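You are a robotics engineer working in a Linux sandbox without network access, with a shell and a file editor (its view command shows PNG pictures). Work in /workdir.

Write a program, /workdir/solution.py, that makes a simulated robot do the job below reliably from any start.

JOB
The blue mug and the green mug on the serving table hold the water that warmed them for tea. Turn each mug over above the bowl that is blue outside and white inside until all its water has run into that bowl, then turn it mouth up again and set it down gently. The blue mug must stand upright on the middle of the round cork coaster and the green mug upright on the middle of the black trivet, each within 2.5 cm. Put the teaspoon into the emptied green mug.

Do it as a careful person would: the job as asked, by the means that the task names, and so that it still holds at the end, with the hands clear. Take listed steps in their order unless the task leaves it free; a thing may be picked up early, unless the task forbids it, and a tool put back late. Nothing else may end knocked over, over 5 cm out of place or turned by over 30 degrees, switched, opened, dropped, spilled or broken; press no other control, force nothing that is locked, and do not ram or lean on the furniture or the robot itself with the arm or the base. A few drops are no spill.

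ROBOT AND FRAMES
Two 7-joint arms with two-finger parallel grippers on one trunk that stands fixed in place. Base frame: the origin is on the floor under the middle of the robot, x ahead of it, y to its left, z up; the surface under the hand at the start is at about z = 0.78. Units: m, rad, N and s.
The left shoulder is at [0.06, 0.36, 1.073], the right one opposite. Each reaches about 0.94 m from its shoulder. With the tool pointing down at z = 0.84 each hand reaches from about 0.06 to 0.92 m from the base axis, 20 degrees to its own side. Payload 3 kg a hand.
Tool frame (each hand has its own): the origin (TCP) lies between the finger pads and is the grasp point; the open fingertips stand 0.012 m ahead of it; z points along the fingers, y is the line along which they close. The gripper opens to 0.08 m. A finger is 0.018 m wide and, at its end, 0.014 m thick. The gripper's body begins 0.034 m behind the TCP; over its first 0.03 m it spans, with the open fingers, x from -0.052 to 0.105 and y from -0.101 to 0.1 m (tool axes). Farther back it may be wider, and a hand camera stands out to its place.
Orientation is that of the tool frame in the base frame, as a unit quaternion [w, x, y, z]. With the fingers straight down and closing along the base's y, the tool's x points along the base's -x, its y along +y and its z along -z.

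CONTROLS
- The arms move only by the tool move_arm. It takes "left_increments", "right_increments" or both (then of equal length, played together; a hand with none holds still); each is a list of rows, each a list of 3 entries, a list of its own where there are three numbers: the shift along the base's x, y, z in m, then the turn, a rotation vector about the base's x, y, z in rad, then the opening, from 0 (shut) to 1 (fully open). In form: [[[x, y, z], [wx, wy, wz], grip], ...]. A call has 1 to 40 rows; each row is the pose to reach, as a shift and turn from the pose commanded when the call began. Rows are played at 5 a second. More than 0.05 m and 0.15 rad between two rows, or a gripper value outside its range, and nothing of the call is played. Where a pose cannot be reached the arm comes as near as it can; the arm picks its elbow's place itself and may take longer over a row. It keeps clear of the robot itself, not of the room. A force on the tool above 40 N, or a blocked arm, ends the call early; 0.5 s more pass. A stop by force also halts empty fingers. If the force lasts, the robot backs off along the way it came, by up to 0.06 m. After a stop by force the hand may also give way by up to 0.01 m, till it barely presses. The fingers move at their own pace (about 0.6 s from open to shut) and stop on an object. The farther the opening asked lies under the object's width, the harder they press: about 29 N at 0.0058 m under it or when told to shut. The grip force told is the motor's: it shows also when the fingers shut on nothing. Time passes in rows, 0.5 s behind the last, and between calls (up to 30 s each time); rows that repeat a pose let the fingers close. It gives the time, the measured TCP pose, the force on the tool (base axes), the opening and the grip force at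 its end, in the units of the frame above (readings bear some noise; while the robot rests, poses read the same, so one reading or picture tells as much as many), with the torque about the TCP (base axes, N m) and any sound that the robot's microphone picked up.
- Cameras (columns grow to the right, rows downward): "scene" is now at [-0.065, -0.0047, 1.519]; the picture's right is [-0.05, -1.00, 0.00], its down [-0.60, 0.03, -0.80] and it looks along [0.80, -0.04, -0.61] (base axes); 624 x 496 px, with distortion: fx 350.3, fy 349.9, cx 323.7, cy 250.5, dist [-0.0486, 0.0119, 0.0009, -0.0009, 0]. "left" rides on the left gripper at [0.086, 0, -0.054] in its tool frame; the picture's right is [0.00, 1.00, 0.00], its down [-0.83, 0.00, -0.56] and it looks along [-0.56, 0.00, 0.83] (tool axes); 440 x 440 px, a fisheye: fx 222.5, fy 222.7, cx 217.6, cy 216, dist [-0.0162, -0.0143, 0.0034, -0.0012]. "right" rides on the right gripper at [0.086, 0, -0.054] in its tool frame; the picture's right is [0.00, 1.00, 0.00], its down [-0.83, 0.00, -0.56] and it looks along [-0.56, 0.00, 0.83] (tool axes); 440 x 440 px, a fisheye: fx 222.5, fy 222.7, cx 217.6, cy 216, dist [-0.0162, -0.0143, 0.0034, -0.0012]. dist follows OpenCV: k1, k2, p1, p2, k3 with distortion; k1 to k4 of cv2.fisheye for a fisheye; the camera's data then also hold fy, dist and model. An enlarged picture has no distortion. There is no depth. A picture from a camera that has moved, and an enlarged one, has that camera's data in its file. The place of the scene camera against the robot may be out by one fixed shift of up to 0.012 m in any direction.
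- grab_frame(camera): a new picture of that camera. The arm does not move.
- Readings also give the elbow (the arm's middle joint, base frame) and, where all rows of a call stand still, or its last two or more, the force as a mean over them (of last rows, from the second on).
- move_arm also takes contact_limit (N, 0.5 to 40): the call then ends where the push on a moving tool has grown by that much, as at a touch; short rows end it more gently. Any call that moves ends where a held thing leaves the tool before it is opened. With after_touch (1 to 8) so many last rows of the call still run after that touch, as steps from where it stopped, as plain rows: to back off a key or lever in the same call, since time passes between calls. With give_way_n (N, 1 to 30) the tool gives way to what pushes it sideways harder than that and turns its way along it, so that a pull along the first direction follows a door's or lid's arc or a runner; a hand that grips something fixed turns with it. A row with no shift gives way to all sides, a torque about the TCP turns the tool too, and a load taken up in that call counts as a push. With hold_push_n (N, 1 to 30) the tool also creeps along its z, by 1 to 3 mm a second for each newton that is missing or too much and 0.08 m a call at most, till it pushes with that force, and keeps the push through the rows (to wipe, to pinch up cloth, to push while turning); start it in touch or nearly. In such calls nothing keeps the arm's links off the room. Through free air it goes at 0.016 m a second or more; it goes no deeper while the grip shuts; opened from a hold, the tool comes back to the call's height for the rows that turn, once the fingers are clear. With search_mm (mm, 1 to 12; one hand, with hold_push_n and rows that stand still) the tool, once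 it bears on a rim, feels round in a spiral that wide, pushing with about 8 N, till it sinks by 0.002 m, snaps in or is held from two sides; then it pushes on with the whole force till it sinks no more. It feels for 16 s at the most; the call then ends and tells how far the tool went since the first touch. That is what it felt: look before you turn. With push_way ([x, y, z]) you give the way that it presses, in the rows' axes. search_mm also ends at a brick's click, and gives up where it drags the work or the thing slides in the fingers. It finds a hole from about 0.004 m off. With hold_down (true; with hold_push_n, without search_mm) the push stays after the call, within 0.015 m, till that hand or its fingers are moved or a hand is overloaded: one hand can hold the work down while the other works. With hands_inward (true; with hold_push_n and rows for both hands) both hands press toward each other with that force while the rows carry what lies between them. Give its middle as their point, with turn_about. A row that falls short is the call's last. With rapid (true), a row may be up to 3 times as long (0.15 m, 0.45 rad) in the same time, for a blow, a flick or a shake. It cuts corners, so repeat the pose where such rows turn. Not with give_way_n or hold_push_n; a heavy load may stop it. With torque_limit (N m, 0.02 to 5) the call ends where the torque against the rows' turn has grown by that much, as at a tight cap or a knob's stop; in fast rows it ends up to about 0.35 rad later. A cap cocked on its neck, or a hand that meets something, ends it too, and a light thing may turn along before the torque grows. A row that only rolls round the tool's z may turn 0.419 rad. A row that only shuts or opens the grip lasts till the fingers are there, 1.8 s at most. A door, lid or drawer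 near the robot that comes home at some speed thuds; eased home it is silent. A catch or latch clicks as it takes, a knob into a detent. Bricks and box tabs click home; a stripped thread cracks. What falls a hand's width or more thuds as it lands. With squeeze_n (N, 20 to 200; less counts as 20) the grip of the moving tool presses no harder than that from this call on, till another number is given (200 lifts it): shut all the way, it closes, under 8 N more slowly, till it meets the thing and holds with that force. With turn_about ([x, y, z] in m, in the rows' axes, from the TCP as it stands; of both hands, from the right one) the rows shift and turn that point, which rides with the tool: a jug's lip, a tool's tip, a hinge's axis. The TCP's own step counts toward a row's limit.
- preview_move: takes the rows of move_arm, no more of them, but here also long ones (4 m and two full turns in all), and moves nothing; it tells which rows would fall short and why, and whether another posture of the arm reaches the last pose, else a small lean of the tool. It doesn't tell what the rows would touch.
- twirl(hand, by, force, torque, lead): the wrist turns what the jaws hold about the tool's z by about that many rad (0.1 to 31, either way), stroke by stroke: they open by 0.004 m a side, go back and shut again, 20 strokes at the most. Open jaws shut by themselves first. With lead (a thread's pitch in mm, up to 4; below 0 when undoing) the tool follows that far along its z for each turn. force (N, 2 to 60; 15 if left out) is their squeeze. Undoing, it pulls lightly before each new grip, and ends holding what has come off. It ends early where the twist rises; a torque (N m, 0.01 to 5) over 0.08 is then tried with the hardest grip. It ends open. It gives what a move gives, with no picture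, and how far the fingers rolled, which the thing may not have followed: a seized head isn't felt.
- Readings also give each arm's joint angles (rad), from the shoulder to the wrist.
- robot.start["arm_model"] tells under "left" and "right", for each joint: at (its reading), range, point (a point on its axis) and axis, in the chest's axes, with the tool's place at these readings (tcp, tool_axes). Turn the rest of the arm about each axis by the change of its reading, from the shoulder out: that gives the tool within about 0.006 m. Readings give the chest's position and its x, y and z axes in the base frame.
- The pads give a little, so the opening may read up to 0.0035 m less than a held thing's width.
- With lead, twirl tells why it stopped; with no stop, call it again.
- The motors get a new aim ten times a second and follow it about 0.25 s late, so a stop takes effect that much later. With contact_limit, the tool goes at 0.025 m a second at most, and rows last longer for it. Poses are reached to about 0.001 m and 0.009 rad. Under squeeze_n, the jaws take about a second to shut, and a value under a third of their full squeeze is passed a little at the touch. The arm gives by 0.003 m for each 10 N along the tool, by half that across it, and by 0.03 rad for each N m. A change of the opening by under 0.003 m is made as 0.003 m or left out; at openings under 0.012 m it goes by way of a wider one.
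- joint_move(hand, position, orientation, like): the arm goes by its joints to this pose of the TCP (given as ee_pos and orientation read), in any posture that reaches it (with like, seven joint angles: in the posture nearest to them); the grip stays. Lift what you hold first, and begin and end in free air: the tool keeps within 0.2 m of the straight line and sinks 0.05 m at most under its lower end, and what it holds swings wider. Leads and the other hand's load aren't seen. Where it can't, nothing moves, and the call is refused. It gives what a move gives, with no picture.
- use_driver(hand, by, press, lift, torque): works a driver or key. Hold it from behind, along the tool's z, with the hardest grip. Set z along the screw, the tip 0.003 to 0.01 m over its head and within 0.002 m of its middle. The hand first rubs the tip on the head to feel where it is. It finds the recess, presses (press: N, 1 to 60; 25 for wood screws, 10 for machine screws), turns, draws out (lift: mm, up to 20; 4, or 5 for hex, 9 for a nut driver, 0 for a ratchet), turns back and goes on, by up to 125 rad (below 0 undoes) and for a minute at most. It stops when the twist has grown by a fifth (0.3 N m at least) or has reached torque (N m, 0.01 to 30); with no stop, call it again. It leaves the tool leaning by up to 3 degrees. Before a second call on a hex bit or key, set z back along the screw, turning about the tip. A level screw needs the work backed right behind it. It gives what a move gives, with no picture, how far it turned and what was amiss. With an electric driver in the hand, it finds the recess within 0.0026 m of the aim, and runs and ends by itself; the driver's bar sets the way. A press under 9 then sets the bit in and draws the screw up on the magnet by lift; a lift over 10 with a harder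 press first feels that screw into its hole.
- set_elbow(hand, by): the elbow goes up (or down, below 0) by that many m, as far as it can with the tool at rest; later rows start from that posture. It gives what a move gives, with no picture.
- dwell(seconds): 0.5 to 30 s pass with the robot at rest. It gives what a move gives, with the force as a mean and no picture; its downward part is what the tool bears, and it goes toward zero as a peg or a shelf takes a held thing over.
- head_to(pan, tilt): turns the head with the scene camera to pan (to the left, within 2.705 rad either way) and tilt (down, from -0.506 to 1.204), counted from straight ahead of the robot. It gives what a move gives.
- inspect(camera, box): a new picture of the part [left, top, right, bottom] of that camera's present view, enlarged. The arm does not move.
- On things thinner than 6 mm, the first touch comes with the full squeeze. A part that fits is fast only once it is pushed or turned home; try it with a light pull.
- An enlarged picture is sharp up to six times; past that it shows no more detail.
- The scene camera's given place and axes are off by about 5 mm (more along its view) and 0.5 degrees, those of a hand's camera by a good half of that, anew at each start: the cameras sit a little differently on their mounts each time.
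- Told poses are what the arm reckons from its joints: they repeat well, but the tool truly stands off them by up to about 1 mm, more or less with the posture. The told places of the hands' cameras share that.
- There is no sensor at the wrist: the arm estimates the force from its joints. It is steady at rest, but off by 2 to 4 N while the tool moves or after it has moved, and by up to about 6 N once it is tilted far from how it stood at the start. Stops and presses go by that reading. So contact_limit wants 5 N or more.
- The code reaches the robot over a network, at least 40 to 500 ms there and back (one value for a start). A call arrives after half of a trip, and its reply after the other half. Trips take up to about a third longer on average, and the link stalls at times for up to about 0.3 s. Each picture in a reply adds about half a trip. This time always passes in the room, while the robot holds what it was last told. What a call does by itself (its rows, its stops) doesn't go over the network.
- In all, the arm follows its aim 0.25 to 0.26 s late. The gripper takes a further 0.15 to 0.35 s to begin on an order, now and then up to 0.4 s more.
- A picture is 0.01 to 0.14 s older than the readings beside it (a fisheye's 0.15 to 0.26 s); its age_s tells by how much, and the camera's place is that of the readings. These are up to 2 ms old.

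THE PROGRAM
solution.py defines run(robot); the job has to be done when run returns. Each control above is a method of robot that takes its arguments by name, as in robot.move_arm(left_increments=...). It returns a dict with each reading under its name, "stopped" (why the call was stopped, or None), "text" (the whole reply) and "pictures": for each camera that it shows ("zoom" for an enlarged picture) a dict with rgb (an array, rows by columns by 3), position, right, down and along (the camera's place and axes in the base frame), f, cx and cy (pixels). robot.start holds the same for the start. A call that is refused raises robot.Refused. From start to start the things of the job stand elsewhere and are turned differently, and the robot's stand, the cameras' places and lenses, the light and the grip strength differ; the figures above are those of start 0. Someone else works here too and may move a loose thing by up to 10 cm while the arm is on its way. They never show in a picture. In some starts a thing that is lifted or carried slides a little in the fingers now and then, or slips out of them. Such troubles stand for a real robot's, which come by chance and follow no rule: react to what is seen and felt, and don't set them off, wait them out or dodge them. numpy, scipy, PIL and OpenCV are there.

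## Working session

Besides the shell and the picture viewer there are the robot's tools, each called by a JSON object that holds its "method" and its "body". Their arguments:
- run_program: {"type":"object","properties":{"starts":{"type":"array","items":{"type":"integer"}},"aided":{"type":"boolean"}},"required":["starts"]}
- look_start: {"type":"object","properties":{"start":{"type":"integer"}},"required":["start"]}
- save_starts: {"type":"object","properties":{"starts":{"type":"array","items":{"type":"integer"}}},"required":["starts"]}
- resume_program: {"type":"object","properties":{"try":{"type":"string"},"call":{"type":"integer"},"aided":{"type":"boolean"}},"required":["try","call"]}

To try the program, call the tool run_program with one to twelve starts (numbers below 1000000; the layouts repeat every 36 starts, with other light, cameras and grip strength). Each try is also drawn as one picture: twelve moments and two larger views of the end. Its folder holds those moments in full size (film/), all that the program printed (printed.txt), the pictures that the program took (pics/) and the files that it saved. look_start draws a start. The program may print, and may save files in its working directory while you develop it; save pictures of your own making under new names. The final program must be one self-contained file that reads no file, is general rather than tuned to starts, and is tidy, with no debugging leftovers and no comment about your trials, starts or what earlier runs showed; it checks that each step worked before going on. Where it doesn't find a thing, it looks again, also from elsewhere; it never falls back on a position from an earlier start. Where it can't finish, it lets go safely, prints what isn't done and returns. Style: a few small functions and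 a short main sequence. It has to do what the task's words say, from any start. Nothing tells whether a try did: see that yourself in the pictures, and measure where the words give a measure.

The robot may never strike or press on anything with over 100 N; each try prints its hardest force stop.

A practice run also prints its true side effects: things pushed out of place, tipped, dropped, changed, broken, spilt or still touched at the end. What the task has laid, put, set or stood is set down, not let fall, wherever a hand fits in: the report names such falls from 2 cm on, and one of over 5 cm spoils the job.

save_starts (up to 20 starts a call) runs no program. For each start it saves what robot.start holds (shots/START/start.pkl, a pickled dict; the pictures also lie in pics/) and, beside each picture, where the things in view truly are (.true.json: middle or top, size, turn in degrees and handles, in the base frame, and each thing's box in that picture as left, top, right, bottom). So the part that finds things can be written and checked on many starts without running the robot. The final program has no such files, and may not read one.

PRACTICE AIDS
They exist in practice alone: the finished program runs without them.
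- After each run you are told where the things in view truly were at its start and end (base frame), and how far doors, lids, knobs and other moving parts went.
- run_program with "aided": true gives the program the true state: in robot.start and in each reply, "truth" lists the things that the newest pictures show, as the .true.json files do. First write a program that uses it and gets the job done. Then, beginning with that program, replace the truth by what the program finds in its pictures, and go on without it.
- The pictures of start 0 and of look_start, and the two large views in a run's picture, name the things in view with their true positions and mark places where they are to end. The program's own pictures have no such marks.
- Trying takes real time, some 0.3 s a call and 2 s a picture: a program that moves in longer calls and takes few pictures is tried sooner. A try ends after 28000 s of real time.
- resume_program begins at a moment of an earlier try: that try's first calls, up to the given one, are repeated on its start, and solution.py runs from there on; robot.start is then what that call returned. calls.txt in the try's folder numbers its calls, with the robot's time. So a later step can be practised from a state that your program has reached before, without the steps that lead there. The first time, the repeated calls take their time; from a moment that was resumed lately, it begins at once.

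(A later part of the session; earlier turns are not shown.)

```bash
cd /workdir; cat dev/p2_vision.py
```

```text
# ---------------------------------------------------------------- seeing

def ramp(values, low, high):
    return np.clip((values - low) / (high - low), 0, 1)


class View:
    """A picture, as maps of shades that are measured against the table's wood."""

    def __init__(self, picture, off=0):
        self.camera = picture
        self.eye = np.array(picture["position"]) + off
        logs = np.log(cv2.GaussianBlur(picture["rgb"].astype(np.float32), (0, 0), 0.6) + 6)
        colour = np.dstack([logs[..., 2] - logs[..., 0], logs[..., 1] - logs[..., 0], logs.mean(2)])
        self.maps = {"colour": colour}
        colour -= self.wood()
        cold, leafy, light = np.moveaxis(colour, 2, 0)
        blue, green = ramp(cold, 0.8, 1.1), ramp(leafy - 0.45 * cold, 0.1, 0.35)
        white = ramp(cold, 0.1, 0.35) * (1 - blue) * (1 - green) * np.interp(light, (-0.9, -0.3, 0.7), (0, 0.8, 2))
        coloured = blue + green > 0.3
        self.maps.update(blue=blue, green=green, white=white,
                         cork=np.where(coloured | (cold > 0.5), np.nan, (light - cold) / 0.25),
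                         iron=np.where(coloured | (cold > 0.3) & (light > 0), np.nan, (cold - light) / 0.6))

    def wood(self):
        """The colour of the bare table: the warmest that covers much of it. A gripper's body fills the picture's foot."""
        rays = spread(3000, (0.58, 0.95), (-0.55, 0.4), (TABLE, TABLE)) - self.eye
        table = self.sample("colour", self.eye + rays[rays @ self.camera["down"] < 0.8 * rays @ self.camera["along"]])
        warm = table[(table[:, 0] < -0.4) & (table[:, 1] < -0.1)]
        if len(warm) < 20:
            raise Trouble("the table is not in view")
        return np.median(warm[warm[:, 0] < np.quantile(warm[:, 0], 0.1) + 0.2], 0)

    def pixels(self, points):
        cam = self.camera
        x, y, z = ((points - self.eye) @ np.array(cam[axis]) for axis in ("right", "down", "along"))
        k = cam.get("dist", np.zeros(5))
        if cam.get("model") == "fisheye":
            off = np.hypot(x, y) + 1e-9
            t = np.arctan2(off, z)
            gain = np.where(t < 1.1, t * (1 + k[0] * t**2 + k[1] * t**4 + k[2] * t**6 + k[3] * t**8), 9) / off
            x, y = x * gain, y * gain
        else:
            x, y = x / np.maximum(z, 1e-3), y / np.maximum(z, 1e-3)
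            r = x * x + y * y
            gain = 1 + k[0] * r + k[1] * r**2 + k[4] * r**3
            x, y = (x * gain + 2 * k[2] * x * y + k[3] * (r + 2 * x * x),
                    y * gain + 2 * k[3] * x * y + k[2] * (r + 2 * y * y))
        return np.stack([cam["cx"] + cam["f"] * x, cam["cy"] + cam.get("fy", cam["f"]) * y], -1)

    def sample(self, shade, points):
        """The shade where these points appear; NaN where they are out of sight."""
        image = self.maps[shade]
        at = self.pixels(points).astype(np.float32).reshape(-1, points.shape[-2], 2)
        values = cv2.remap(image, at, None, cv2.INTER_LINEAR, borderValue=(np.nan,) * 3)
        return values.reshape(points.shape[:-1] + image.shape[2:])

    def hide(self, points):
        """Blank the part of the picture that a body with these corners covers."""
        mask = np.zeros(self.maps["white"].shape, np.uint8)
        cv2.fillConvexPoly(mask, cv2.convexHull(self.pixels(points).astype(np.int32)), 1)
        for image in self.maps.values():
            image[mask > 0] = np.nan


def find_mount_error(view, tool):
    """How far a hand's camera sits off its told place, in the tool frame, from where the open black pads show."""
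    edge = np.concatenate(np.linspace(PAD_OUTLINE, np.roll(PAD_OUTLINE, 1, 0), 5))
    rings = [edge + part * (edge - edge.mean(0)) for part in (-0.07, 0.07)]
    pads, error = np.array([np.r_[ring, ring * (1, -1, 1)] for ring in rings]), np.zeros(3)
    for reach in (0.009, 0.003, 0.001):
        errors = error + spread(4000, *[(-reach, reach)] * 3)
        inside, outside = view.sample("colour", carry(tool, pads[:, None] - errors[:, None]))[..., 2]
        error = errors[np.clip(outside - inside, -0.4, 0.4).mean(1).argmax()]
    return error


def level_grid(middle, reach, step, z):
    """A grid of points on a level, reaching that far in x and y from the middle."""
    x, y = (np.arange(-r, r, step) + m for m, r in zip(middle, np.broadcast_to(reach, 2)))
    return vector(x[:, None], y, z)


def spot_round(view, thing, middle, reach, level, step=0.002):
    """The score and place of the best match for a round thing's top edge within reach."""
    pad = round((thing.radius + 0.012) / step)
    grid = level_grid(middle, np.add(reach, pad * step), step, level + thing.height)
    rows, columns = np.subtract(grid.shape[:2], 2 * pad)
    spokes = circle(1, count=32)

    def around(image, radius):
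        offsets = np.round(spokes[:, :2] * (thing.radius + radius) / step).astype(int) + pad
        return np.array([image[i:i + rows, j:j + columns] for i, j in offsets])

    shade = view.sample(thing.shade, grid)
    contrast = np.maximum(around(shade, -0.005), around(shade, -0.002)) - around(shade, 0.005)
    score = np.nan_to_num(np.clip(contrast, -1, 1) - 0.25).mean(0) / 0.75
    if thing.wall:
        to_eye = (view.eye - grid[pad:-pad, pad:-pad]) * (1, 1, 0)
        wall = np.nan_to_num(around(view.sample(thing.wall, grid), 0.005)) * (np.einsum("ka,ija->kij", spokes, to_eye) > 0)
        score *= np.where(norm(to_eye, axis=-1) < thing.aside, 1, ramp(wall.mean(0), 0.03, 0.15))
    i, j = np.unravel_index(score.argmax(), score.shape)
    return score[i, j], grid[i + pad, j + pad]


def fit_edge(view, thing, top, limits, tolerance):
    """Fit a thing's top edge to the picture; top gives its pose for offsets within these limits, in m.

    Gives the fitted pose and the share of the circle along which the edge shows within the tolerance.
    """
    spokes, offsets = circle(1, count=72), np.zeros(len(limits))

    def misses(offsets, rays):
        pose = top(*offsets)
        hits = view.eye + rays * ((place(pose) - view.eye) @ pose[:3, 2] / (rays @ pose[:3, 2]))[:, None]
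        return np.r_[0.05 * offsets, norm(hits - place(pose), axis=1) - thing.radius]

    for window in (0.012, 0.007, 0.005):
        points = carry(top(*offsets), spokes[:, None] * (thing.radius + np.linspace(-window, window, 41))[:, None])
        profile = view.sample(thing.shade, points) - (view.sample(thing.wall, points) if thing.wall else 0)
        drop = np.nan_to_num(profile[:, :-12] - profile[:, 12:])
        found = drop.max(1) > 0.3
        if found.sum() < 10:
            return top(*offsets), 0.0
        weight = np.maximum(drop - 0.7 * drop.max(1, keepdims=True), 0)[found, :, None]
        rays = (weight * points[found, 6:-6]).sum(1) / weight.sum(1) - view.eye
        fit = least_squares(misses, offsets, bounds=(-limits, limits), loss="cauchy", f_scale=tolerance / 2, args=(rays,))
        offsets = fit.x
    return top(*offsets), np.sum(np.exp(-(fit.fun[len(limits):] / tolerance) ** 2)) / len(spokes)


def find_round(view, thing, middle, reach, level):
    """The score and the pose of a round thing that stands on a level."""
    score, at = spot_round(view, thing, middle, reach, level)
    sunk = 0 if thing.wall else thing.height / 4  # a mat's near side looks like its top, so its edge shows lower there
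    across = np.cross(at - view.eye, (0, 0, 1))
    slant = across / norm(across) * sunk / thing.radius
    top, share = fit_edge(view, thing, lambda x, y: frame(at + (x, y, -sunk), slant), np.full(2, 0.02), 0.004)
    return min(score, share), upright((*place(top)[:2], level))


def find_handle(view, thing, mug):
    """The mug's pose with its heading, from where the handle stands out of its outline."""
    headings = np.radians(np.arange(-180, 180, 1.5))
    poses = upright(place(mug), headings)
    left, middle, right = (view.sample(thing.wall, carry(poses, HANDLE + (0, y, 0))) for y in (-0.011, 0, 0.011))
    score = np.nan_to_num(middle - np.maximum(left, right)).clip(0).mean(1)
    if score.max() < 0.15:
        raise Trouble("the mug's handle does not show")
    ways = np.exp(1j * headings)
    weight = np.maximum(score - score.max() / 2, 0) * (np.abs(ways - ways[score.argmax()]) < 0.4)
    return upright(place(mug), np.angle(weight @ ways))


def find_held_mug(view, thing, tool, taken):
    """The mug's pose in the tool frame, from its rim: since it was taken it may have slid, and swung about the fingers."""

    def rim(slide, swing, x=0, y=0, z=0, sag=0):
        return tool @ frame(turn=(0, swing + sag / 0.05, 0)) @ taken @ frame((x, y, MUG_HEIGHT - slide - z))

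    fits = [fit_edge(view, thing, partial(rim, slide, swing), np.array((0.012, 0.012, 0.012, 0.012)), 0.001)
            for slide in (0, 0.014) for swing in (-0.3, 0, 0.3, 0.6)]
    top, share = max(fits, key=lambda fit: fit[1] - strides(fit[0], rim(0, 0), 0.3, 3))
    if share < 0.4:
        raise Trouble("the mug does not show in the hand")
    return inv(tool) @ top @ frame((0, 0, -MUG_HEIGHT))


def find_spoon(view, middle, reach, step=0.002):
    """The score and pose of the best match for a spoon's outline, glinting or unlike the bare wood around it."""
    pad = round(0.085 / step)
    grid = level_grid(middle, np.add(reach, pad * step), step, TABLE + 0.006)
    colour, near = view.sample("colour", grid), np.ones((3, 3), np.uint8)
    seen = cv2.erode(np.isfinite(colour[..., 0]).astype(np.uint8), near)
    levels = np.clip(np.nan_to_num(colour) * 80 + 128, 0, 255).astype(np.uint8)
    odd, sharp = (ramp(np.hypot(change[..., 0] / 24, change[..., 2] / 64), 0.28, 0.85) * seen for change in (
        cv2.absdiff(levels, cv2.medianBlur(levels, 2 * round(0.03 / step) + 1)),
        cv2.morphologyEx(levels, cv2.MORPH_GRADIENT, near)))
    metal = np.maximum(odd, sharp)
    foreign = np.where(seen, np.max([sharp, odd / 2, ramp(colour[..., 0], 0.25, 0.5)], 0), 0.5)
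    window = level_grid((step / 2,) * 2, pad * step + step / 2 - 1e-6, step, 0)

    def mean_over(image, part):
        return cv2.filter2D(image.astype(np.float32), -1, (part / part.sum()).astype(np.float32))[pad:-pad, pad:-pad]

    best = (-1, None)
    for way in np.radians(np.arange(0, 360, 4)):
        x, y, _ = np.moveaxis(carry(upright((0, 0, 0), -way), window), -1, 0)
        scoop = np.hypot((x - 0.047) / 0.023, y / 0.0145)
        stem = np.maximum(np.abs(x + 0.023) - 0.044, np.abs(y))
        body = np.minimum(mean_over(metal, 1.0 * (scoop < 1)), mean_over(metal, ramp(stem, 0.004, 0.002)))
        score = body - mean_over(foreign, 1.0 * ((scoop > 1.35) & (stem > 0.009) & ((scoop < 1.9) | (stem < 0.017))))
        i, j = np.unravel_index(score.argmax(), score.shape)
        if score[i, j] > best[0]:
            best = (score[i, j], upright((*grid[i + pad, j + pad, :2], TABLE), way))
    return best


def share_changed(before, after, points):
    """The share of these points that look different in two views."""
    return np.mean(norm(after.sample("colour", points) - before.sample("colour", points), axis=-1) > 0.2)
```

```bash
cd /workdir; cat dev/p3_arm.py
```

```text
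# ---------------------------------------------------------------- the arms

def from_axes(at, axes):
    pose = frame(at)
    pose[:3, :3] = np.transpose(axes)
    return pose


def clearance(centres, radii, crockery):
    """The least gap between balls and upright cylinders (x, y, radius, top)."""
    x, y, z = np.moveaxis(centres[..., None], -2, 0)
    out, up = np.hypot(x - crockery[:, 0], y - crockery[:, 1]) - crockery[:, 2], z - crockery[:, 3]
    gaps = np.where((out > 0) & (up > 0), np.hypot(out, up), np.maximum(out, up))
    return (gaps.min(-1) - radii).min(-1)


class Model:
    """An arm's joints, for trying out whole batches of paths before one of them is driven."""

    def __init__(self, start, side):
        told = start["arm_model"][side]
        chest = from_axes(start["chest position"], start["chest axes"])
        self.zero, self.tool = np.array(told["at"]), chest @ from_axes(told["tcp"], told["tool_axes"])
        self.points, self.axes = carry(chest, told["point"]), np.array(told["axis"]) @ chest[:3, :3].T
        self.shoulder = self.points[0]
        self.low, self.high = np.transpose(told["range"])
        self.low[3] = STRAIGHT_ELBOW
        self.twists = np.zeros((7, 4, 4))
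        self.twists[:, :3, :3] = np.cross(np.eye(3), self.axes[:, None])
        self.twists[:, :3, 3] = np.cross(self.points, self.axes)

    def forward(self, joints):
        """The tool's pose, a point and the axis of each joint, and how each joint moves the tool."""
        links = [np.broadcast_to(np.eye(4), (len(joints), 4, 4))]
        for twist, angle in zip(self.twists, (joints - self.zero).T[..., None, None]):
            links.append(links[-1] @ (np.eye(4) + np.sin(angle) * twist + (1 - np.cos(angle)) * (twist @ twist)))
        turns = np.stack(links[1:], 1)
        points = np.einsum("njab,jb->nja", turns[..., :3, :3], self.points) + place(turns)
        axes = np.einsum("njab,jb->nja", turns[..., :3, :3], self.axes)
        tool = links[-1] @ self.tool
        return tool, points, axes, np.concatenate([np.cross(axes, place(tool)[:, None] - points), 0.3 * axes], 2)

    def toward(self, joints, goals):
        """One least-motion step of the joints toward the goals."""
        tool, _, _, rates = self.forward(joints)
        shift, turn = difference(tool, goals)
        errors = np.concatenate([shift, 0.3 * turn], 1)[..., None]
        step = (rates @ np.linalg.solve(np.swapaxes(rates, 1, 2) @ rates + 1e-4 * np.eye(6), errors))[..., 0]
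        return joints + step / np.maximum(1, np.abs(step).max(1, keepdims=True) / 0.5)

    def reach(self, joints, goals):
        """Postures near these that reach the goals, as far as there are any."""
        for _ in range(20):
            joints = np.clip(self.toward(joints, goals), self.low + 0.2, self.high - 0.2)
        return self.toward(joints, goals)

    def swivel(self, joints, goals, by):
        """The postures with the elbow swung on by a little, the tool staying at the goals."""
        rates = self.forward(joints)[3]
        slack = np.stack([(-1) ** i * np.linalg.det(np.delete(rates, i, 1)) for i in range(7)], 1)
        return self.toward(joints + slack * (by / (norm(slack, axis=1) + 1e-12))[:, None], goals)

    def room(self, joints, goals, crockery):
        """How far postures are from trouble: in rad from a joint's limit, in dm from a thing."""
        tool, points, axes, rates = self.forward(joints)
        shift, turn = difference(tool, goals)
        agility = np.abs(np.linalg.eigvalsh(np.swapaxes(rates, 1, 2) @ rates)[:, 0]) ** 0.5
        elbow, wrist = points[:, 3], points[:, 5]
        arm = np.stack([wrist + 0.06 * axes[:, 5], wrist - 0.06 * axes[:, 5], 0.6 * wrist + 0.4 * elbow], 1)
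        return np.min([np.minimum(joints - self.low, self.high - joints).min(1),
                       5 * agility - 0.08,
                       1 - 200 * norm(shift, axis=1) - 50 * norm(turn, axis=1),
                       10 * clearance(carry(goals, HAND[:, :3]), HAND[:, 3], crockery) + 0.1,
                       10 * clearance(arm, 0.065, crockery),
                       5 * (elbow[:, 1] * np.sign(self.shoulder[1]) - 0.18)], 0)

    def follow(self, joints, paths, swivels, crockery):
        """The least room along each path; the elbow swivels where a path repeats a pose.

        Where there is no room, the value lies the farther below zero the sooner the path fails.
        """
        joints = np.array(np.broadcast_to(joints, (len(paths), 7)))
        room = self.room(joints, paths[:, 0], crockery)
        for leg in range(1, paths.shape[1]):
            alive = room > 0
            room[~alive] -= 0.1
            if not alive.any():
                continue
            start, end = paths[alive, leg - 1], paths[alive, leg]
            pause = np.array_equal(start, end)
            count = 6 if pause else int(strides(start, end, 0.04, 0.15).max()) + 1
            for part in np.linspace(0, 1, count + 1)[1:]:
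                goals, before = blend(start, end, part), joints[alive]
                after = self.swivel(before, goals, swivels[alive] / count) if pause else self.toward(before, goals)
                joints[alive] = after = self.toward(after, goals)
                whirl = np.abs(after - before).max(1)
                room[alive] = np.min([room[alive], self.room(after, goals, crockery), 0.65 - whirl], 0)
        return room


def search(rate, ranges):
    """Ever finer random search for values with ample room and little cost; it starts over while room is scant.

    rate takes a row of trial values for each range, and gives their rooms and costs.
    """
    (low, high), count = np.transpose(ranges), 40 * len(ranges)
    best, most = None, 0.08
    for _ in range(3):
        values = spread(6 * count, *ranges)
        for scatter in (0.15, 0.1, 0.07, 0.05, 0.03, 0.02, 0):
            room, cost = rate(values.T)
            order = np.argsort(np.where(room > 0, cost - 0.3 * np.log(np.clip(room, 1e-6, 0.35)), 9 - room))
            leaders = values[order[:count // 10]]
            offspring = RANDOM.normal(RANDOM.choice(leaders, count), scatter * (high - low))
            values = np.r_[leaders, np.clip(offspring, low, high)]
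        if room[order[0]] > most:
            best, most = leaders[0], room[order[0]]
        if most > 0.15:
            break
    if best is None:
        raise OutOfReach("the arm has no room for that")
    return best


class Arm:
    """An arm of the robot with its latest readings."""

    def __init__(self, robot, side):
        self.robot, self.side, self.model = robot, side, Model(robot.start, side)
        self.outward = np.sign(self.model.shoulder[1])
        self.reading, self.grip, self.load = robot.start, 1, None
        self.mount_error = find_mount_error(View(robot.start["pictures"][side]), self.pose)

    def read(self, name):
        return np.array(self.reading[f"{self.side}_{name}"])

    @property
    def pose(self):
        return frame(self.read("ee_pos"), Rotation.from_quat(np.roll(self.read("orientation"), -1)).as_rotvec())

    def bearing(self, pose):
        """The heading from the shoulder to a pose."""
        way = place(pose) - self.model.shoulder
        return np.arctan2(way[..., 1], way[..., 0])

    def view(self):
        """What the hand's camera sees, less the fingers."""
        view = View(self.robot.grab_frame(camera=self.side)["pictures"][self.side], self.pose[:3, :3] @ self.mount_error)
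        for side in (-1, 1):
            view.hide(carry(self.pose, (FINGER_OUTLINE + (0, self.read("opening") / 2, 0)) * (1, side, 1)))
        return view

    def overview(self):
        """A view of the arm's side of the table from above."""
        self.swing(aim((0.6, 0.22 * self.outward, HIGH), 0, 0.7), PARKED)
        view = self.view()
        self.park()
        return view

    def choose(self, options, ranges, crockery):
        """The values for which options gives the best path from here; the elbow is set for it."""
        joints = self.read("joint angles")[None]
        here = self.model.forward(joints)[0]

        def rate(values):
            paths, cost = options(*values[1:])
            room = self.model.follow(joints, chain(here, here, paths), values[0], crockery)
            return room, cost + 0.05 * np.abs(values[0])

        swivel, *values = search(rate, (SWIVEL, *ranges))
        hops = round(abs(swivel) / 0.3)
        for _ in range(hops):
            joints = self.model.swivel(joints, here, swivel / hops)
            self.swing(here[0], joints[0])
        return values

    def enter(self, options, ranges, crockery):
        """Like choose, but in any posture: the arm takes it high up and goes to the start of the path."""

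        def rate(values):
            paths, cost = options(*values[8:])
            above = overhead(paths[:, :1])
            room = self.model.follow(self.model.reach(values[:7].T, above[:, 0]), chain(above, paths), values[7], crockery)
            return room, cost + 0.05 * np.abs(values[7])

        values = search(rate, (*POSTURES, SWIVEL, *ranges))
        start = options(*values[8:])[0][:1]
        self.rise()
        self.swing(overhead(start)[0], self.model.reach(values[None, :7], overhead(start))[0])
        self.move(start)
        return values[8:]

    def proceed(self, options, ranges, crockery):
        """Go to the start of the best path: in the present posture if that has room, else in another."""
        try:
            values = self.choose(options, ranges, crockery)
        except OutOfReach:
            return self.enter(options, ranges, crockery)
        self.move(options(*values)[0][:1])
        return values

    def rise(self):
        if place(self.pose)[2] < HIGH - 0.02:
            self.move([overhead(self.pose)], strict=False)

    def swing(self, pose, posture):
        """Go to a pose by the joints. The robot does not always find a way at the first asking."""
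        goal = {"position": place(pose).tolist(), "like": list(map(float, posture)),
                "orientation": np.roll(Rotation.from_matrix(pose[:3, :3]).as_quat(), 1).tolist()}
        for _ in range(4):
            with suppress(self.robot.Refused):
                self.reading = self.robot.joint_move(hand=self.side, **goal)
                return
        raise Trouble(f"the {self.side} arm finds no way to its next posture")

    def park(self):
        pose = aim((0.6, 0.6 * self.outward, HIGH), 0, 0.6)
        if apart(self.pose, pose) > 0.02:
            self.rise()
            self.swing(pose, PARKED)

    def play(self, shifts, turns, **options):
        rows = [[shift.tolist(), turn.tolist(), self.grip] for shift, turn in zip(shifts, turns)]
        self.reading = self.robot.move_arm(**{f"{self.side}_increments": rows}, **options)

    def fingers(self, grip):
        self.grip = grip
        self.play(np.zeros((4, 3)), np.zeros((4, 3)))

    def move(self, path, speed=1.0, touch=None, strict=True):
        """Drive through the poses of a path. With touch (N), tell whether a touch ended it."""
        poses = paced(np.concatenate([[self.pose], path]), speed)
        for batch in np.array_split(poses, (len(poses) + 39) // 40):
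            self.play(*difference(self.pose, batch), **({"contact_limit": touch} if touch else {}))
            if self.load and (self.read("opening") < 0.002 or "left the tool" in str(self.reading["stopped"])):
                name, self.load = self.load.name, None
                raise Trouble(f"the {name} has slipped out of the fingers")
            if self.reading["stopped"]:
                if touch or not strict:
                    return True
                raise Trouble(f"the {self.side} arm was stopped: {self.reading['stopped']}")
            if strict and strides(self.pose, batch[-1], 0.012, 0.08) > 1:
                raise Trouble(f"the {self.side} arm falls short")
        return False
```

```bash
cd /workdir; cat dev/p4_job.py
```

```text
# ---------------------------------------------------------------- the table

Load = namedtuple("Load", "name pose taken")  # a held thing, with its pose in the tool frame now and at first


class Table:
    """Where the things stand as last seen, and what has been done with them."""

    def __init__(self, robot):
        self.robot, self.arms = robot, (Arm(robot, "left"), Arm(robot, "right"))
        self.poses, self.unseen, self.head_error = {}, [*THINGS], np.zeros(3)
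        self.emptied, self.spoon_in_mug = set(), False

    def crockery(self, without=None):
        """What the hands must miss, as upright cylinders (x, y, radius, top); the table comes first."""
        rows = [(0, 0, 9, TABLE)]
        for name, pose in self.poses.items():
            if name in ROUND and name != without:
                rows.append((*pose[:2, 3], ROUND[name].radius + 0.002, pose[2, 3] + ROUND[name].height))
            if name in MATS and name != without:
                rows.append((*carry(pose, HANDLE)[0, :2], 0.015, pose[2, 3] + 0.085))
            if name == "teaspoon" != without:
                rows += [(x, y, 0.015, z) for x, y, z in carry(pose, np.linspace(SPOON_TIP * (-1, 1, 1), SPOON_TIP, 4))]
        return np.array(rows)

    def level(self, pose):
        """The height of what a mug there stands on."""
        mats = [mat for mat in MATS.values() if mat in self.poses and apart(pose, self.poses[mat]) < ROUND[mat].radius]
        return TABLE + max((ROUND[mat].height for mat in mats), default=0)

    def match(self, view, name, middle, reach):
        """The score and the pose of the best match for a thing."""
        if name == "teaspoon":
            return find_spoon(view, middle, reach)
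        level = self.poses[name][2, 3] if name in self.poses else TABLE
        score, pose = find_round(view, ROUND[name], middle, reach, level)
        if name in MATS and abs(self.level(pose) - level) > 0.001:
            return find_round(view, ROUND[name], place(pose)[:2], 0.04, self.level(pose))
        return score, pose

    def find(self, views, name, middle, reach, strictness=1):
        """Note a thing's pose if these views show it within reach."""
        score, pose = max((self.match(view, name, middle, reach) for view in views), key=lambda match: match[0])
        found = score > strictness * (0.45 if name in ROUND else 0.66)
        if found:
            keeps_heading = name in MATS and name in self.poses
            self.poses[name] = upright(place(pose), heading(self.poses[name])) if keeps_heading else pose
        return found

    def zoom(self, points, reach):
        """The head camera's enlarged views around these points, reaching that many pixels sideways."""
        self.robot.head_to(pan=0, tilt=0.72)
        whole = View(self.robot.grab_frame(camera="scene")["pictures"]["scene"])
        boxes = whole.pixels(points)[:, None] + np.outer((-1, 1), (reach, 0.8 * reach))
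        replies = (self.robot.inspect(camera="scene", box=[int(edge) for edge in box.flat]) for box in boxes)
        return [View(reply["pictures"]["zoom"], self.head_error) for reply in replies]

    def overviews(self):
        """Views of the whole table: the head's, and after that each hand's from above."""
        yield self.zoom(vector(0.76, (0.33, -0.03, -0.4), TABLE + 0.03), 100)
        for arm in self.arms:
            yield [arm.overview()]

    def survey(self):
        """Find all the things anew, with the arms out of the way."""
        self.unseen = [*THINGS]
        for arm in self.arms:
            arm.park()
        for views in self.overviews():
            for name in [*self.unseen]:
                if self.find(views, name, TABLE_MIDDLE, np.add(TABLE_REACH, (0.1 * (name in MATS), 0))):
                    self.unseen.remove(name)
            self.spoon_in_mug &= "teaspoon" in self.unseen
            covered = [mat for name, mat in MATS.items() if self.is_served(name)] + ["teaspoon"] * self.spoon_in_mug
            if set(self.unseen) <= set(covered):
                break

    def align_head(self):
        """Learn how far the head's camera sits off its told place, by measuring again with the hands' cameras."""
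        self.survey()
        first, eye = dict(self.poses), np.array(self.robot.start["pictures"]["scene"]["position"])
        views = [arm.overview() for arm in self.arms]
        names = [name for name in ROUND if name in first and self.find(views, name, place(first[name])[:2], 0.06)]

        def misses(error):
            rays = np.array([place(first[name]) - eye for name in names])
            moved = eye + error + rays * (1 - error[2] / rays[:, 2:])
            return (moved - [place(self.poses[name]) for name in names]).ravel()

        if len(names) > 2:
            self.head_error = least_squares(misses, np.zeros(3), loss="cauchy", f_scale=0.005).x

    def is_served(self, name):
        """Whether a mug is empty and on its mat. A mat may be hidden under it; then only a hand has measured that."""
        if name not in self.emptied or name in self.unseen:
            return False
        return apart(self.poses[name], self.poses[MATS[name]]) < (0.04 if MATS[name] in self.unseen else 0.02)

    def need(self, *names):
        for name in set(names).intersection(self.unseen):
            raise Stuck(f"the {name} is nowhere to be seen")

    def look(self, view, name, handle=False):
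        """Measure a thing in a hand camera's view; give how far off it was believed to be.

        Right at its last place a lower score will do, for it may be partly covered.
        """
        before = self.poses[name]
        if not any(self.find([view], name, place(before)[:2], *area) for area in ((0.14,), (0.03, 0.58))):
            raise Trouble(f"the {name} is not where it was")
        if handle:
            self.poses[name] = find_handle(view, ROUND[name], self.poses[name])
        return strides(before, self.poses[name], 1, 12)

    def send_arm(self, name, goal, options, ranges):
        """Start an arm on the best of these paths to a thing; the arm nearer the goal has the first try."""
        for arm in sorted(self.arms, key=lambda arm: norm(arm.model.shoulder - place(self.poses[goal]))):
            with suppress(OutOfReach):
                return arm, arm.enter(partial(options, arm), ranges, self.crockery(without=name))
        raise OutOfReach(f"neither arm can take the {name} where it has to go")


# ---------------------------------------------------------------- taking and laying down

def sighting(arm, tools, target):
    """The tool's poses, shifted level so that its camera sees the target beside what it holds."""
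    eye, ray = carry(tools, [CAMERA])[..., 0, :], tools[..., :3, :3] @ (-0.35, -0.5 * arm.outward, 0.7)
    shift = target - eye - ray * (target[2] - eye[..., 2:]) / np.minimum(ray[..., 2:], -0.5)
    return frame(shift * (1, 1, 0)) @ tools


def outline(name, poses):
    return carry(poses, MUG_OUTLINE if name in MATS else SPOON_OUTLINE)


def crowding(table, name, poses):
    """The cost of leaving a thing at these poses, for being near to the others."""
    return 30 * np.maximum(0.04 - clearance(outline(name, poses), 0, table.crockery(without=name)[1:]), 0)


def look_past_load(arm):
    """The view of what lies around the held thing; it also shows how a mug sits in the fingers."""
    view, (name, _, taken) = arm.view(), arm.load
    if name in MATS:
        arm.load = Load(name, find_held_mug(view, ROUND[name], arm.pose, taken), taken)
    view.hide(outline(name, arm.pose @ arm.load.pose))
    return view


def close_on(table, arm, name, halts, opening, widths):
    """Go through these halts in a thing's frame, measuring it anew before each, and shut the fingers at the last."""
    arm.fingers(opening)
    for i, halt in enumerate(halts):
        if table.look(arm.view(), name, handle=name in MATS and i == 0) > (0.02 if i else 0.05):
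            raise Trouble(f"the {name} is not where the hand was going")
        tool = table.poses[name] @ halt
        arm.move([tool], 0.12 if i else 0.6, touch=8 if i else None)
    if norm(place(arm.pose) - place(tool)) > 0.003:
        raise Trouble(f"the fingers met something on their way to the {name}")
    arm.fingers(0)
    if not widths[0] < arm.read("opening") < widths[1]:
        raise Trouble(f"the fingers missed the {name}")


def lift(arm, name, held, by):
    arm.load = Load(name, held, held)
    arm.move([raised(arm.pose, by)], 0.4)


def let_go(arm):
    """Open the fingers a little, and draw back."""
    arm.load = None
    arm.fingers(min(float(arm.read("opening") + 0.014) / 0.08, 1))
    arm.move([backed(arm.pose, 0.06)], 0.4, strict=False)


def lay_down(table, arm, goal, strict=True):
    """Bring the held thing over its goal, lower it gently till it rests there, and let go."""
    name, held, _ = arm.load
    table.poses[name], tool = goal, goal @ inv(held)
    start = raised(arm.pose, max(CLEAR - outline(name, arm.pose @ held)[:, 2].min(), 0) * (apart(arm.pose, tool) > 0.04))
    arm.move([start, raised(tool, max(place(start)[2] - place(tool)[2], 0.03))], 0.7, strict=strict)
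    for gap in (0.04, 0.012):
        with suppress(Trouble):
            look_past_load(arm)
        tool = goal @ inv(arm.load.pose)
        arm.move([raised(tool, gap)], 0.3, touch=10, strict=strict)
    gap = place(arm.pose)[2] - place(tool)[2]
    for _ in range(5):
        arm.move([raised(arm.pose, -gap - 0.015)], 0.07, touch=5, strict=False)
        gap, before = place(arm.pose)[2] - place(tool)[2], gap
        if gap < 0.004 or before - gap < 0.002:
            break
    let_go(arm)


def hand_over(table, name, goal, take, sides, ways):
    """Lay a thing on a free spot at the table's front, from which the arm on the goal's side can take it."""
    side = np.sign(place(table.poses[goal])[1])

    def spot(x, y, way):
        return upright(vector(place(table.poses["trivet"])[0] + x, side * y, TABLE), -side * way)

    def onward(arm, held, x, y, way):
        tool = spot(x, y, way) @ inv(held)
        cost = crowding(table, name, spot(x, y, way)) + x - y + 0.1 * np.abs(way - np.mean(ways))
        return join(raised(tool, 0.13), tool, backed(tool, 0.06)), cost

    arm, manner = take(table, name, onward, ((-0.02, 0.05), sides, ways))
    lay_down(table, arm, spot(*manner))


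def free_hands(table):
    """After a mishap: put back whatever is still held, and draw the hands away."""
    for arm in table.arms:
        with suppress(Trouble, table.robot.Refused):
            if arm.load:
                lay_down(table, arm, table.poses[arm.load.name], strict=False)
                continue
        with suppress(Trouble, table.robot.Refused):
            if arm.grip == 0 or place(arm.pose)[2] < CLEAR + 0.02:
                let_go(arm)


# ---------------------------------------------------------------- the mugs

MUG_GRASPS = ((0.73, 1.25), (-0.35, 0.35))  # the tool's dip, and its heading against the mug's
# The ways of pouring: heading, its change, how late the tool levels out, its roll and which way,
# the mug's tilt in the end, and how far the lip stays short of the bowl's middle.
POURS = ((-1, 1), (-0.6, 0.6), (1, 3.5), (2.75, np.pi), (-0.3, 1), (2.15, 2.6), (0, 0.04))
POURS_AHEAD = (*POURS[:-1], (0, 0.028))  # a plan from afar leaves some slack
TURNS = ((-1.2, 1.2),)


def mug_grasp(dip, skew, back=0):
    """The tool's pose across a mug's wall, as deep under the rim as the palm allows, in the mug's frame."""
    depth = np.interp(dip, (0.73, 1.19, 1.57), (0.01, 0.025, 0.031))
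    return upright((0, 0, 0), skew) @ aim(vector(-0.002 - back, 0, MUG_HEIGHT - depth), 0, dip)


def take_mug(name, table, goal, onward, ranges):
    """Take a mug with an arm and in a posture that also suit the onward paths.

    The jaws barely span it, so they slide on from behind: that nudges it into their middle.
    """

    def options(arm, dip, skew, *manner):
        near, tool, beyond = (table.poses[name] @ mug_grasp(dip, skew, back) for back in (0.045, 0, -0.006))
        paths, cost = onward(arm, inv(mug_grasp(dip, skew)), *manner)
        path = join(raised(near, 0.09), near, beyond, raised(tool, 0.11), paths[..., 0, :, :])
        return chain(path, paths), cost + np.interp(dip, (0.73, 0.82, 1, 1.25), (0.2, 0.05, 0, 0.05)) + 0.3 * np.abs(skew)

    arm, (dip, skew, *manner) = table.send_arm(name, goal, options, MUG_GRASPS + ranges)
    close_on(table, arm, name, [mug_grasp(dip, skew, back) for back in (0.045, 0, 0)], 1, (0.073, 0.081))
    lift(arm, name, inv(mug_grasp(dip, skew)), 0.11)
    return arm, manner


def draw_nearer(table, name):
    """Pull a mug nearer by its handle, if it stands too far off to be taken."""

    def pull(way, length):
        return frame(-vector(length * np.cos(way), length * np.sin(way), 0))

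    def options(arm, dip, way, length):
        tool, shift = table.poses[name] @ aim(HANDLE[2], 0, dip), pull(arm.bearing(table.poses[name]) + way, length)
        path = join(raised(backed(tool, 0.04), 0.12), backed(tool, 0.04), tool, shift @ tool, backed(shift @ tool, 0.06))
        return path, crowding(table, name, shift @ table.poses[name]) + 0.2 * np.abs(way) - 5 * length

    arm, (dip, way, length) = table.send_arm(name, name, options, ((0.6, 1.2), (-0.8, 0.8), (0.025, 0.06)))
    grasp = aim(HANDLE[2], 0, dip)
    close_on(table, arm, name, [backed(grasp, 0.04), grasp], 0.55, (0.008, 0.02))
    arm.move([pull(arm.bearing(table.poses[name]) + way, length) @ arm.pose], 0.2)
    let_go(arm)


def pour_paths(table, arm, held, *manner):
    """Paths that roll a held mug over while its lowest lip comes above the bowl, and their costs.

    They begin short of the bowl, where the camera sees it past the mug. The stream should fall
    no farther than need be and miss the fingers, and the mug should keep off what stands beyond the bowl.
    """
    start, swing, delay, roll, sense, turned, short = np.asarray(manner)[..., None]
    bowl = table.poses["bowl"]
    done, way = np.linspace(0, 1, 15), arm.bearing(bowl)
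    level = np.arctan2(-held[..., 2, 2], held[..., 0, 2])[..., None]
    dip = level + (np.pi - turned - 2 * level) * done ** delay
    tools = aim((0, 0, 0), way + start + swing * done, dip, np.copysign(roll, sense * arm.outward) * done)
    mugs = tools @ held[..., None, :, :]
    axis = mugs[..., :3, 2]
    down = axis * axis[..., 2:] - (0, 0, 1)
    down[..., 0, :] = down[..., 1, :] * (1, 1, 0)
    heel = place(mugs) + MUG_RADIUS * down / norm(down, axis=-1, keepdims=True)
    lip = heel + MUG_HEIGHT * axis
    lag = (short + 0.12 * (1 - ramp(tilt(mugs), 0, 1)))[..., None] * vector(np.cos(way), np.sin(way), 0)
    shift = place(bowl) - lag - 0.01 * axis[..., 8:9, :] - lip
    hand = (carry(tools, HAND[:, :3])[..., 2] - HAND[:, 3]).min(-1) + 0.01
    shift[..., 2] = CLEAR - np.min([lip[..., 2], heel[..., 2], hand], 0)
    running = np.interp(tilt(mugs), (1.05, 1.25, 1.6, 1.8), (0, 1, 1, 0))
    fall = (running * (lip[..., 2] + shift[..., 2] - CLEAR)).max(-1)
    graze = (running * (0.02 - np.sum(lip * tools[..., :3, 0], -1))).max(-1)
    beyond = np.maximum((place(mugs) + shift)[..., 0].max(-1) + MUG_RADIUS - place(bowl)[0] - 0.08, 0)
    return frame(shift) @ tools, 3 * (fall + beyond + short[..., 0]) + 40 * graze - 0.2 * turned[..., 0]


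def check_hold(arm):
    """The view past a full mug, which must still sit well between the fingers."""
    view = look_past_load(arm)
    if strides(inv(arm.load.pose), inv(arm.load.taken), 0.008, 0.3) > 1:
        raise Trouble(f"the {arm.load.name} has slid in the fingers")
    return view


def pour(table, arm, manner):
    """Turn the held mug over above the bowl, and back."""
    name = arm.load.name

    def options(*manner):
        return pour_paths(table, arm, arm.load.pose, *manner)

    check_hold(arm)
    for _ in range(4):
        arm.move(options(*manner)[0][:1], 0.7)
        if table.look(check_hold(arm), "bowl") < 0.02:
            break
    else:
        raise Trouble("the bowl does not stay in place")
    manner = arm.choose(options, POURS, table.crockery(without=name))
    arm.move(options(*manner)[0][:1], 0.7)
    if table.look(check_hold(arm), "bowl") > 0.02:
        raise Trouble("the bowl has been moved")
    path = options(*manner)[0]
    try:
        arm.move(path, 0.5)
        arm.reading = arm.robot.dwell(seconds=2)
        turned = arm.pose
    finally:
        arm.move(path[strides(arm.pose, path, 1, 1).argmin()::-1], strict=False)
    look_past_load(arm)
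    if tilt(turned @ arm.load.pose) < 1.85:
        raise Trouble(f"the {name} was not turned over far enough")
    table.emptied.add(name)


def mat_top(table, name):
    return place(table.poses[MATS[name]]) + (0, 0, ROUND[MATS[name]].height)


def stand_paths(spot, arm, held, turn):
    """Paths that sight a spot and stand a held mug on it with that heading, and their costs."""
    tool = upright(spot, turn) @ inv(held)
    above = raised(tool, CLEAR + 0.01 - spot[2])
    return join(sighting(arm, above, spot), above, tool, backed(tool, 0.06)), 0.2 * np.abs(turn)


def set_down(table, arm):
    """Stand the held mug on the middle of its mat; if that is too far, put it back for the other arm."""
    name = arm.load.name

    def go_to(spot):
        return arm.proceed(partial(stand_paths, spot, arm, arm.load.pose), TURNS, table.crockery(without=name))

    with suppress(OutOfReach):
        for _ in range(3):
            turn, = go_to(mat_top(table, name))
            if table.look(look_past_load(arm), MATS[name]) < 0.04:
                return lay_down(table, arm, upright(mat_top(table, name), turn))
        raise Trouble(f"the {MATS[name]} does not stay in place")
    turn, = go_to(place(table.poses[name]))
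    lay_down(table, arm, upright(place(table.poses[name]), turn))


def bring_within_reach(table, name, goal):
    try:
        hand_over(table, name, goal, partial(take_mug, name), (-0.2, 0.1), (-0.3, 0.3))
    except OutOfReach:
        draw_nearer(table, name)


def serve(table, name):
    """Empty a mug and stand it on its mat, or get as far with that as one arm can."""
    table.need(name, MATS[name], "bowl")
    full = name not in table.emptied
    onward = (partial(pour_paths, table), POURS_AHEAD) if full else (partial(stand_paths, mat_top(table, name)), TURNS)
    try:
        arm, manner = take_mug(name, table, MATS[name], *onward)
    except OutOfReach:
        return bring_within_reach(table, name, "bowl" if full else MATS[name])
    if full:
        pour(table, arm, manner)
    set_down(table, arm)


# ---------------------------------------------------------------- the teaspoon

# The ways of taking it: where along it, the tool's dip toward the scoop, its side, and its skew.
END_GRASPS = ((-0.035, -0.031), (0.8, 1.7), (-1, 1), (-0.35, 0.35))
ANY_GRASPS = ((-0.035, 0.012), (0.8, 2.3), (-1, 1), (-0.6, 0.6))
INSERTIONS = ((-4, 4), (-0.1, 0.35))  # the way the spoon's hollow faces, and its lean


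def spoon_grasp(along, dip, side, skew=0):
    """The tool's pose on the spoon's handle, its fingertips just off the table, in the spoon's frame.

    A skew keeps the hand off a neighbour; the closing fingers turn the spoon into line.
    """
    height = 0.001 + 0.012 * np.sin(dip) + 0.009 * np.abs(np.cos(dip))
    return aim(vector(along, 0, height), skew, dip, np.pi * (side > 0))


def insert_paths(table, arm, held, way, lean):
    """Paths that sight the green mug and lower a held spoon to its floor, scoop first, and their costs.

    The tip is aimed past the middle, so that it still goes in if the spoon has sagged in the fingers.
    """
    mug = place(table.poses["green mug"])
    tip = upright(mug, way) @ frame((0.016, 0, MUG_FLOOR + 0.005), vector(0, np.pi / 2 - lean, 0))
    tool = tip @ frame(-SPOON_TIP) @ inv(held)
    flat = upright(mug + (0, 0, 0.2), way) @ inv(held)
    path = join(sighting(arm, flat, mug + (0, 0, MUG_HEIGHT)), raised(tool, 0.12), tool, backed(tool, 0.06))
    return path, 0.2 * np.abs(lean - 0.25)


def take_spoon(grasps, table, goal, onward, ranges):
    """Take the spoon by its handle, with an arm and in a posture that also suit the onward paths."""

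    def options(arm, along, dip, side, skew, *manner):
        tool = table.poses["teaspoon"] @ spoon_grasp(along, dip, side, skew)
        paths, cost = onward(arm, inv(spoon_grasp(along, dip, side)), *manner)
        beyond = np.maximum(carry(tool, HAND[:10, :3])[..., 0].max(-1) - 0.82, 0)
        path = join(backed(tool, 0.13), tool, raised(tool, 0.15))
        return chain(path, paths), cost + 0.15 * np.abs(dip - 1.3) + 0.8 * np.abs(skew) + 4 * beyond

    arm, values = table.send_arm("teaspoon", goal, options, grasps + ranges)
    grasp = spoon_grasp(*values[:4])
    close_on(table, arm, "teaspoon", [backed(grasp, 0.04), grasp], 0.55, (0.002, 0.016))
    lift(arm, "teaspoon", inv(spoon_grasp(*values[:3])), 0.15)
    return arm, values[4:]


def insert_spoon(table, arm):
    """Lower the held spoon into the green mug, and let go once it stands there."""

    def options(*manner):
        return insert_paths(table, arm, arm.load.pose, *manner)

    for _ in range(3):
        manner = arm.proceed(options, INSERTIONS, table.crockery(without="teaspoon"))
        if table.look(look_past_load(arm), "green mug") < 0.04:
            break
    else:
        raise Trouble("the green mug does not stay in place")
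    _, above, tool, _ = options(*manner)[0]
    arm.move([above])
    arm.move([tool], 0.2, touch=5)
    if place(arm.pose)[2] > place(tool)[2] + 0.025:
        arm.move([above], 0.5)
        raise Trouble("the teaspoon met something on its way into the mug")
    let_go(arm)


def put_spoon(table):
    """Put the spoon into the green mug, and see that its handle has appeared above the rim."""
    table.need("teaspoon", "green mug")
    if "green mug" not in table.emptied:
        raise Stuck("the green mug is not empty yet")
    mouth = carry(table.poses["green mug"], [(0, 0, MUG_HEIGHT + 0.01)])
    before, = table.zoom(mouth, 60)
    try:
        arm, _ = take_spoon(END_GRASPS, table, "green mug", partial(insert_paths, table), INSERTIONS)
    except OutOfReach:
        return hand_over(table, "teaspoon", "green mug", partial(take_spoon, ANY_GRASPS), (-0.1, 0.1), (0.3, 1.5))
    insert_spoon(table, arm)
    arm.park()
    after, = table.zoom(mouth, 60)
    if share_changed(before, after, mouth + spread(3000, (-0.055, 0.055), (-0.055, 0.055), (0, 0))) < 0.003:
        raise Trouble("the teaspoon does not show in the mug")
    table.spoon_in_mug = True


# ---------------------------------------------------------------- the job

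def open_steps(table):
    """What is still to be done, in order."""
    steps = {f"empty the {name} and stand it on the {mat}": partial(serve, name=name)
             for name, mat in MATS.items() if not table.is_served(name)}
    if not table.spoon_in_mug:
        steps["put the teaspoon into the green mug"] = put_spoon
    return steps


def attempt(table, task, step):
    """Try a step, and give how many of its tries that uses up: one that cannot be begun is soon given up."""
    try:
        step(table)
    except (Trouble, table.robot.Refused) as trouble:
        print(f"Trying to {task}: {trouble}.")
        free_hands(table)
        return 4 if isinstance(trouble, Stuck) else 1
    return 1


def run(robot):
    table, tries = Table(robot), Counter()
    attempt(table, "check the head's camera", Table.align_head)
    while True:
        attempt(table, "find the things", Table.survey)
        steps = open_steps(table)
        task = next((task for task in steps if tries[task] < TRIES), None)
        if task is None:
            break
        tries[task] += attempt(table, task, steps[task])
    print("Not done: " + "; ".join(steps) + "." if steps else "Done.")
```

```bash
cd /workdir; cat dev/dbg.py; cat dev/build.sh; cat dev/sh.py; cat dev/pic.py; cat dev/mp.py; ls runs | tail -30
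```

```text
# ---- dev only
import pickle as _pk, traceback as _tb, time as _time
np.set_printoptions(precision=3, suppress=True, linewidth=220)
_D = {"truth": [], "n": 0, "log": [], "f": open("dbg.txt", "w")}


def _p(*a):
    print(*a, file=_D["f"], flush=True)


class _Spy:
    def __init__(s, robot):
        s._r, s.start, s.Refused = robot, robot.start, robot.Refused

    def __getattr__(s, name):
        def call(**kw):
            _D["n"] += 1
            try:
                r = getattr(s._r, name)(**kw)
            except s.Refused as e:
                _p("   REFUSED", name, e)
                raise
            if r.get("truth"):
                _D["truth"] = r["truth"]
            side = kw.get("hand") or ("left" if "left_increments" in kw else "right" if "right_increments" in kw else None)
            if side:
                _p(f"   #{_D['n']} {r['clock']:.0f}s {name[:5]} {side[0]} {len(kw.get(side + '_increments', []))}", np.array(r[side + "_ee_pos"]),
                   np.round(r[side + "_joint angles"], 2), "F", np.array(r[side + "_wrist_force"]), "op", r[side + "_opening"], r[side + "_gripper_force"],
                   "STOP " + str(r["stopped"]) if r["stopped"] else "", [l for l in r["text"].split("\n") if "sound" in l.lower() or "heard" in l.lower()] or "")
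            for cam, pic in r.get("pictures", {}).items():
                _D["pic"] = (cam, {k: v for k, v in pic.items()})
            return r
        return call


def _tpose(t):
    y = np.radians(t.get("yaw", 0))
    c = np.array(t["centre"])
    if t["name"] == "mug":
        c = c - 0.018 * np.array([np.cos(y), np.sin(y), 0])
    return c


def _true(name, at):
    ts = [t for t in _D["truth"] if t["name"].split()[-1] == name.split()[-1] and "centre" in t]
    if not ts:
        return ""
    t = min(ts, key=lambda t: norm(_tpose(t)[:2] - at[:2]))
    return f"err {((at - _tpose(t)) * 1e3).round(1)} yaw {t.get('yaw')} tilt {t.get('tilt')} z {t.get('foot_top_z')}"


_find, _search, _run, _look, _past, _survey, _print = Table.match, search, run, Table.look, look_past_load, Table.survey, print


def _find2(self, view, name, middle, reach):
    score, pose = _find(self, view, name, middle, reach)
    if np.ndim(reach) == 0 or score > 0.3:
        _p(f" #{_D['n']} find {name} {score:.2f}", place(pose), f"h {np.degrees(heading(pose)):.0f}", _true(name, place(pose)))
    return score, pose


def look_past_load(arm):
    before = arm.load
    try:
        return _past(arm)
    finally:
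        name, new, _ = arm.load
        thing = arm.pose @ new
        mid = carry(thing, [(0, 0, 0.0475 if name in MATS else 0.007)])[0]
        _p(f" #{_D['n']} held {name}", "tcp", place(inv(new)) * 1e3, f"dip {np.degrees(np.arctan2(-new[2, 2], new[0, 2])):.1f} tilt {np.degrees(tilt(thing)):.0f} h {np.degrees(heading(thing)):.0f}", _true(name, mid))
        _D["log"].append((_D["n"], "held", name, arm.pose, before.pose, new, _D["truth"], _D["pic"]))


def search(rate, ranges):
    v = _search(rate, ranges)
    r, c = rate(v[:, None])
    _p(f" plan room {r[0]:.2f} cost {np.ravel(c)[0]:.2f}", v[7:] if len(v) > 8 else v)
    return v


def _look2(self, view, name, *a, **k):
    off = _look(self, view, name, *a, **k)
    _p(f"  look {name} off {off * 1e3:.1f} heading {np.degrees(heading(self.poses[name])):.1f}")
    return off


def _survey2(self):
    _survey(self)
    _p("SURVEY unseen", self.unseen, [f"{n} {apart(self.poses[n], self.poses[m]) * 1e3:.0f}" for n, m in MATS.items() if n in self.poses and m in self.poses])


_share = share_changed


def share_changed(*a):
    _p(" changed", _share(*a))
    return _share(*a)


def print(*a, **k):
    if not k:
        _print("PRINT", *a, file=_D["f"])
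    _print(*a, **k)


Table.match, Table.look, Table.survey = _find2, _look2, _survey2


def run(robot):
    try:
        _run(_Spy(robot))
    except Exception:
        _tb.print_exc()
    _pk.dump(_D["log"], open("log.pkl", "wb"))
#!/bin/sh
cd /workdir/dev
cat p1_geo.py p2_vision.py p3_arm.py p4_job.py > ../solution.py
if [ "$1" = dbg ]; then cat dbg.py >> ../solution.py; fi
python3 -m py_compile ../solution.py; rm -rf ../__pycache__
import sys,re
# usage: sh.py run from to  (compact log)
L=open(f'/workdir/runs/{sys.argv[1]}/dbg.txt').read().split('\n'); a,b=int(sys.argv[2]),int(sys.argv[3]); n=0
for l in L:
    m=re.search(r'#(\d+)',l)
    if m: n=int(m.group(1))
    if a<=n<=b:
        if len(sys.argv)<5: l=re.sub(r'\] \[[^\]]*\] F',r'] F',l)
        print(re.sub(r' +',' ',l)[:210])
import sys,glob
# usage: pic.py run n... -> file names of the pictures of these calls
d='/workdir/runs/'+sys.argv[1]
calls=[int(l.split()[0]) for l in open(d+'/calls.txt') if l.split()[-1] in('grab_frame','inspect')]
js=[j for j in sorted(glob.glob(d+'/pics/*.json')) if '/000_' not in j and 'true' not in j]
J=dict(zip(calls,js))
print(' '.join(J[int(n)][:-5]+'.png' for n in sys.argv[2:]))
import sys,cv2,numpy as np
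# usage: mp.py out cols size files...
out,cols,size=sys.argv[1],int(sys.argv[2]),int(sys.argv[3])
ims=[]
for f in sys.argv[4:]:
    im=cv2.imread(f); s=size/max(im.shape[:2]); im=cv2.resize(im,None,fx=s,fy=s,interpolation=cv2.INTER_AREA if s<1 else cv2.INTER_CUBIC)
    cv2.putText(im,f.split('/')[-1][:-4],(4,14),0,0.45,(0,255,255),1); ims.append(im)
h=max(i.shape[0] for i in ims); w=max(i.shape[1] for i in ims); rows=(len(ims)+cols-1)//cols
M=np.zeros((rows*h,cols*w,3),np.uint8)
for k,i in enumerate(ims): M[k//cols*h:k//cols*h+i.shape[0],k%cols*w:k%cols*w+i.shape[1]]=i
cv2.imwrite(out,M)
028_start14
029_start0
029_start6
029_start9
030_start0
030_start7
031_start14
031_start17
032_start14
032_start17
033_start11
033_start14
033_start2
033_start21
033_start23
033_start8
034_start23
035_start41
035_start42
035_start43
035_start44
035_start45
035_start46
035_start47
035_start48
035_start49
035_start50
036_start14
036_start23
037_start48
```

```bash
cd /workdir; sed -i 's/c = c - 0.018 \*/c = c - 0.019 */' dev/dbg.py; sh dev/build.sh dbg
```

```text
(no output)
```

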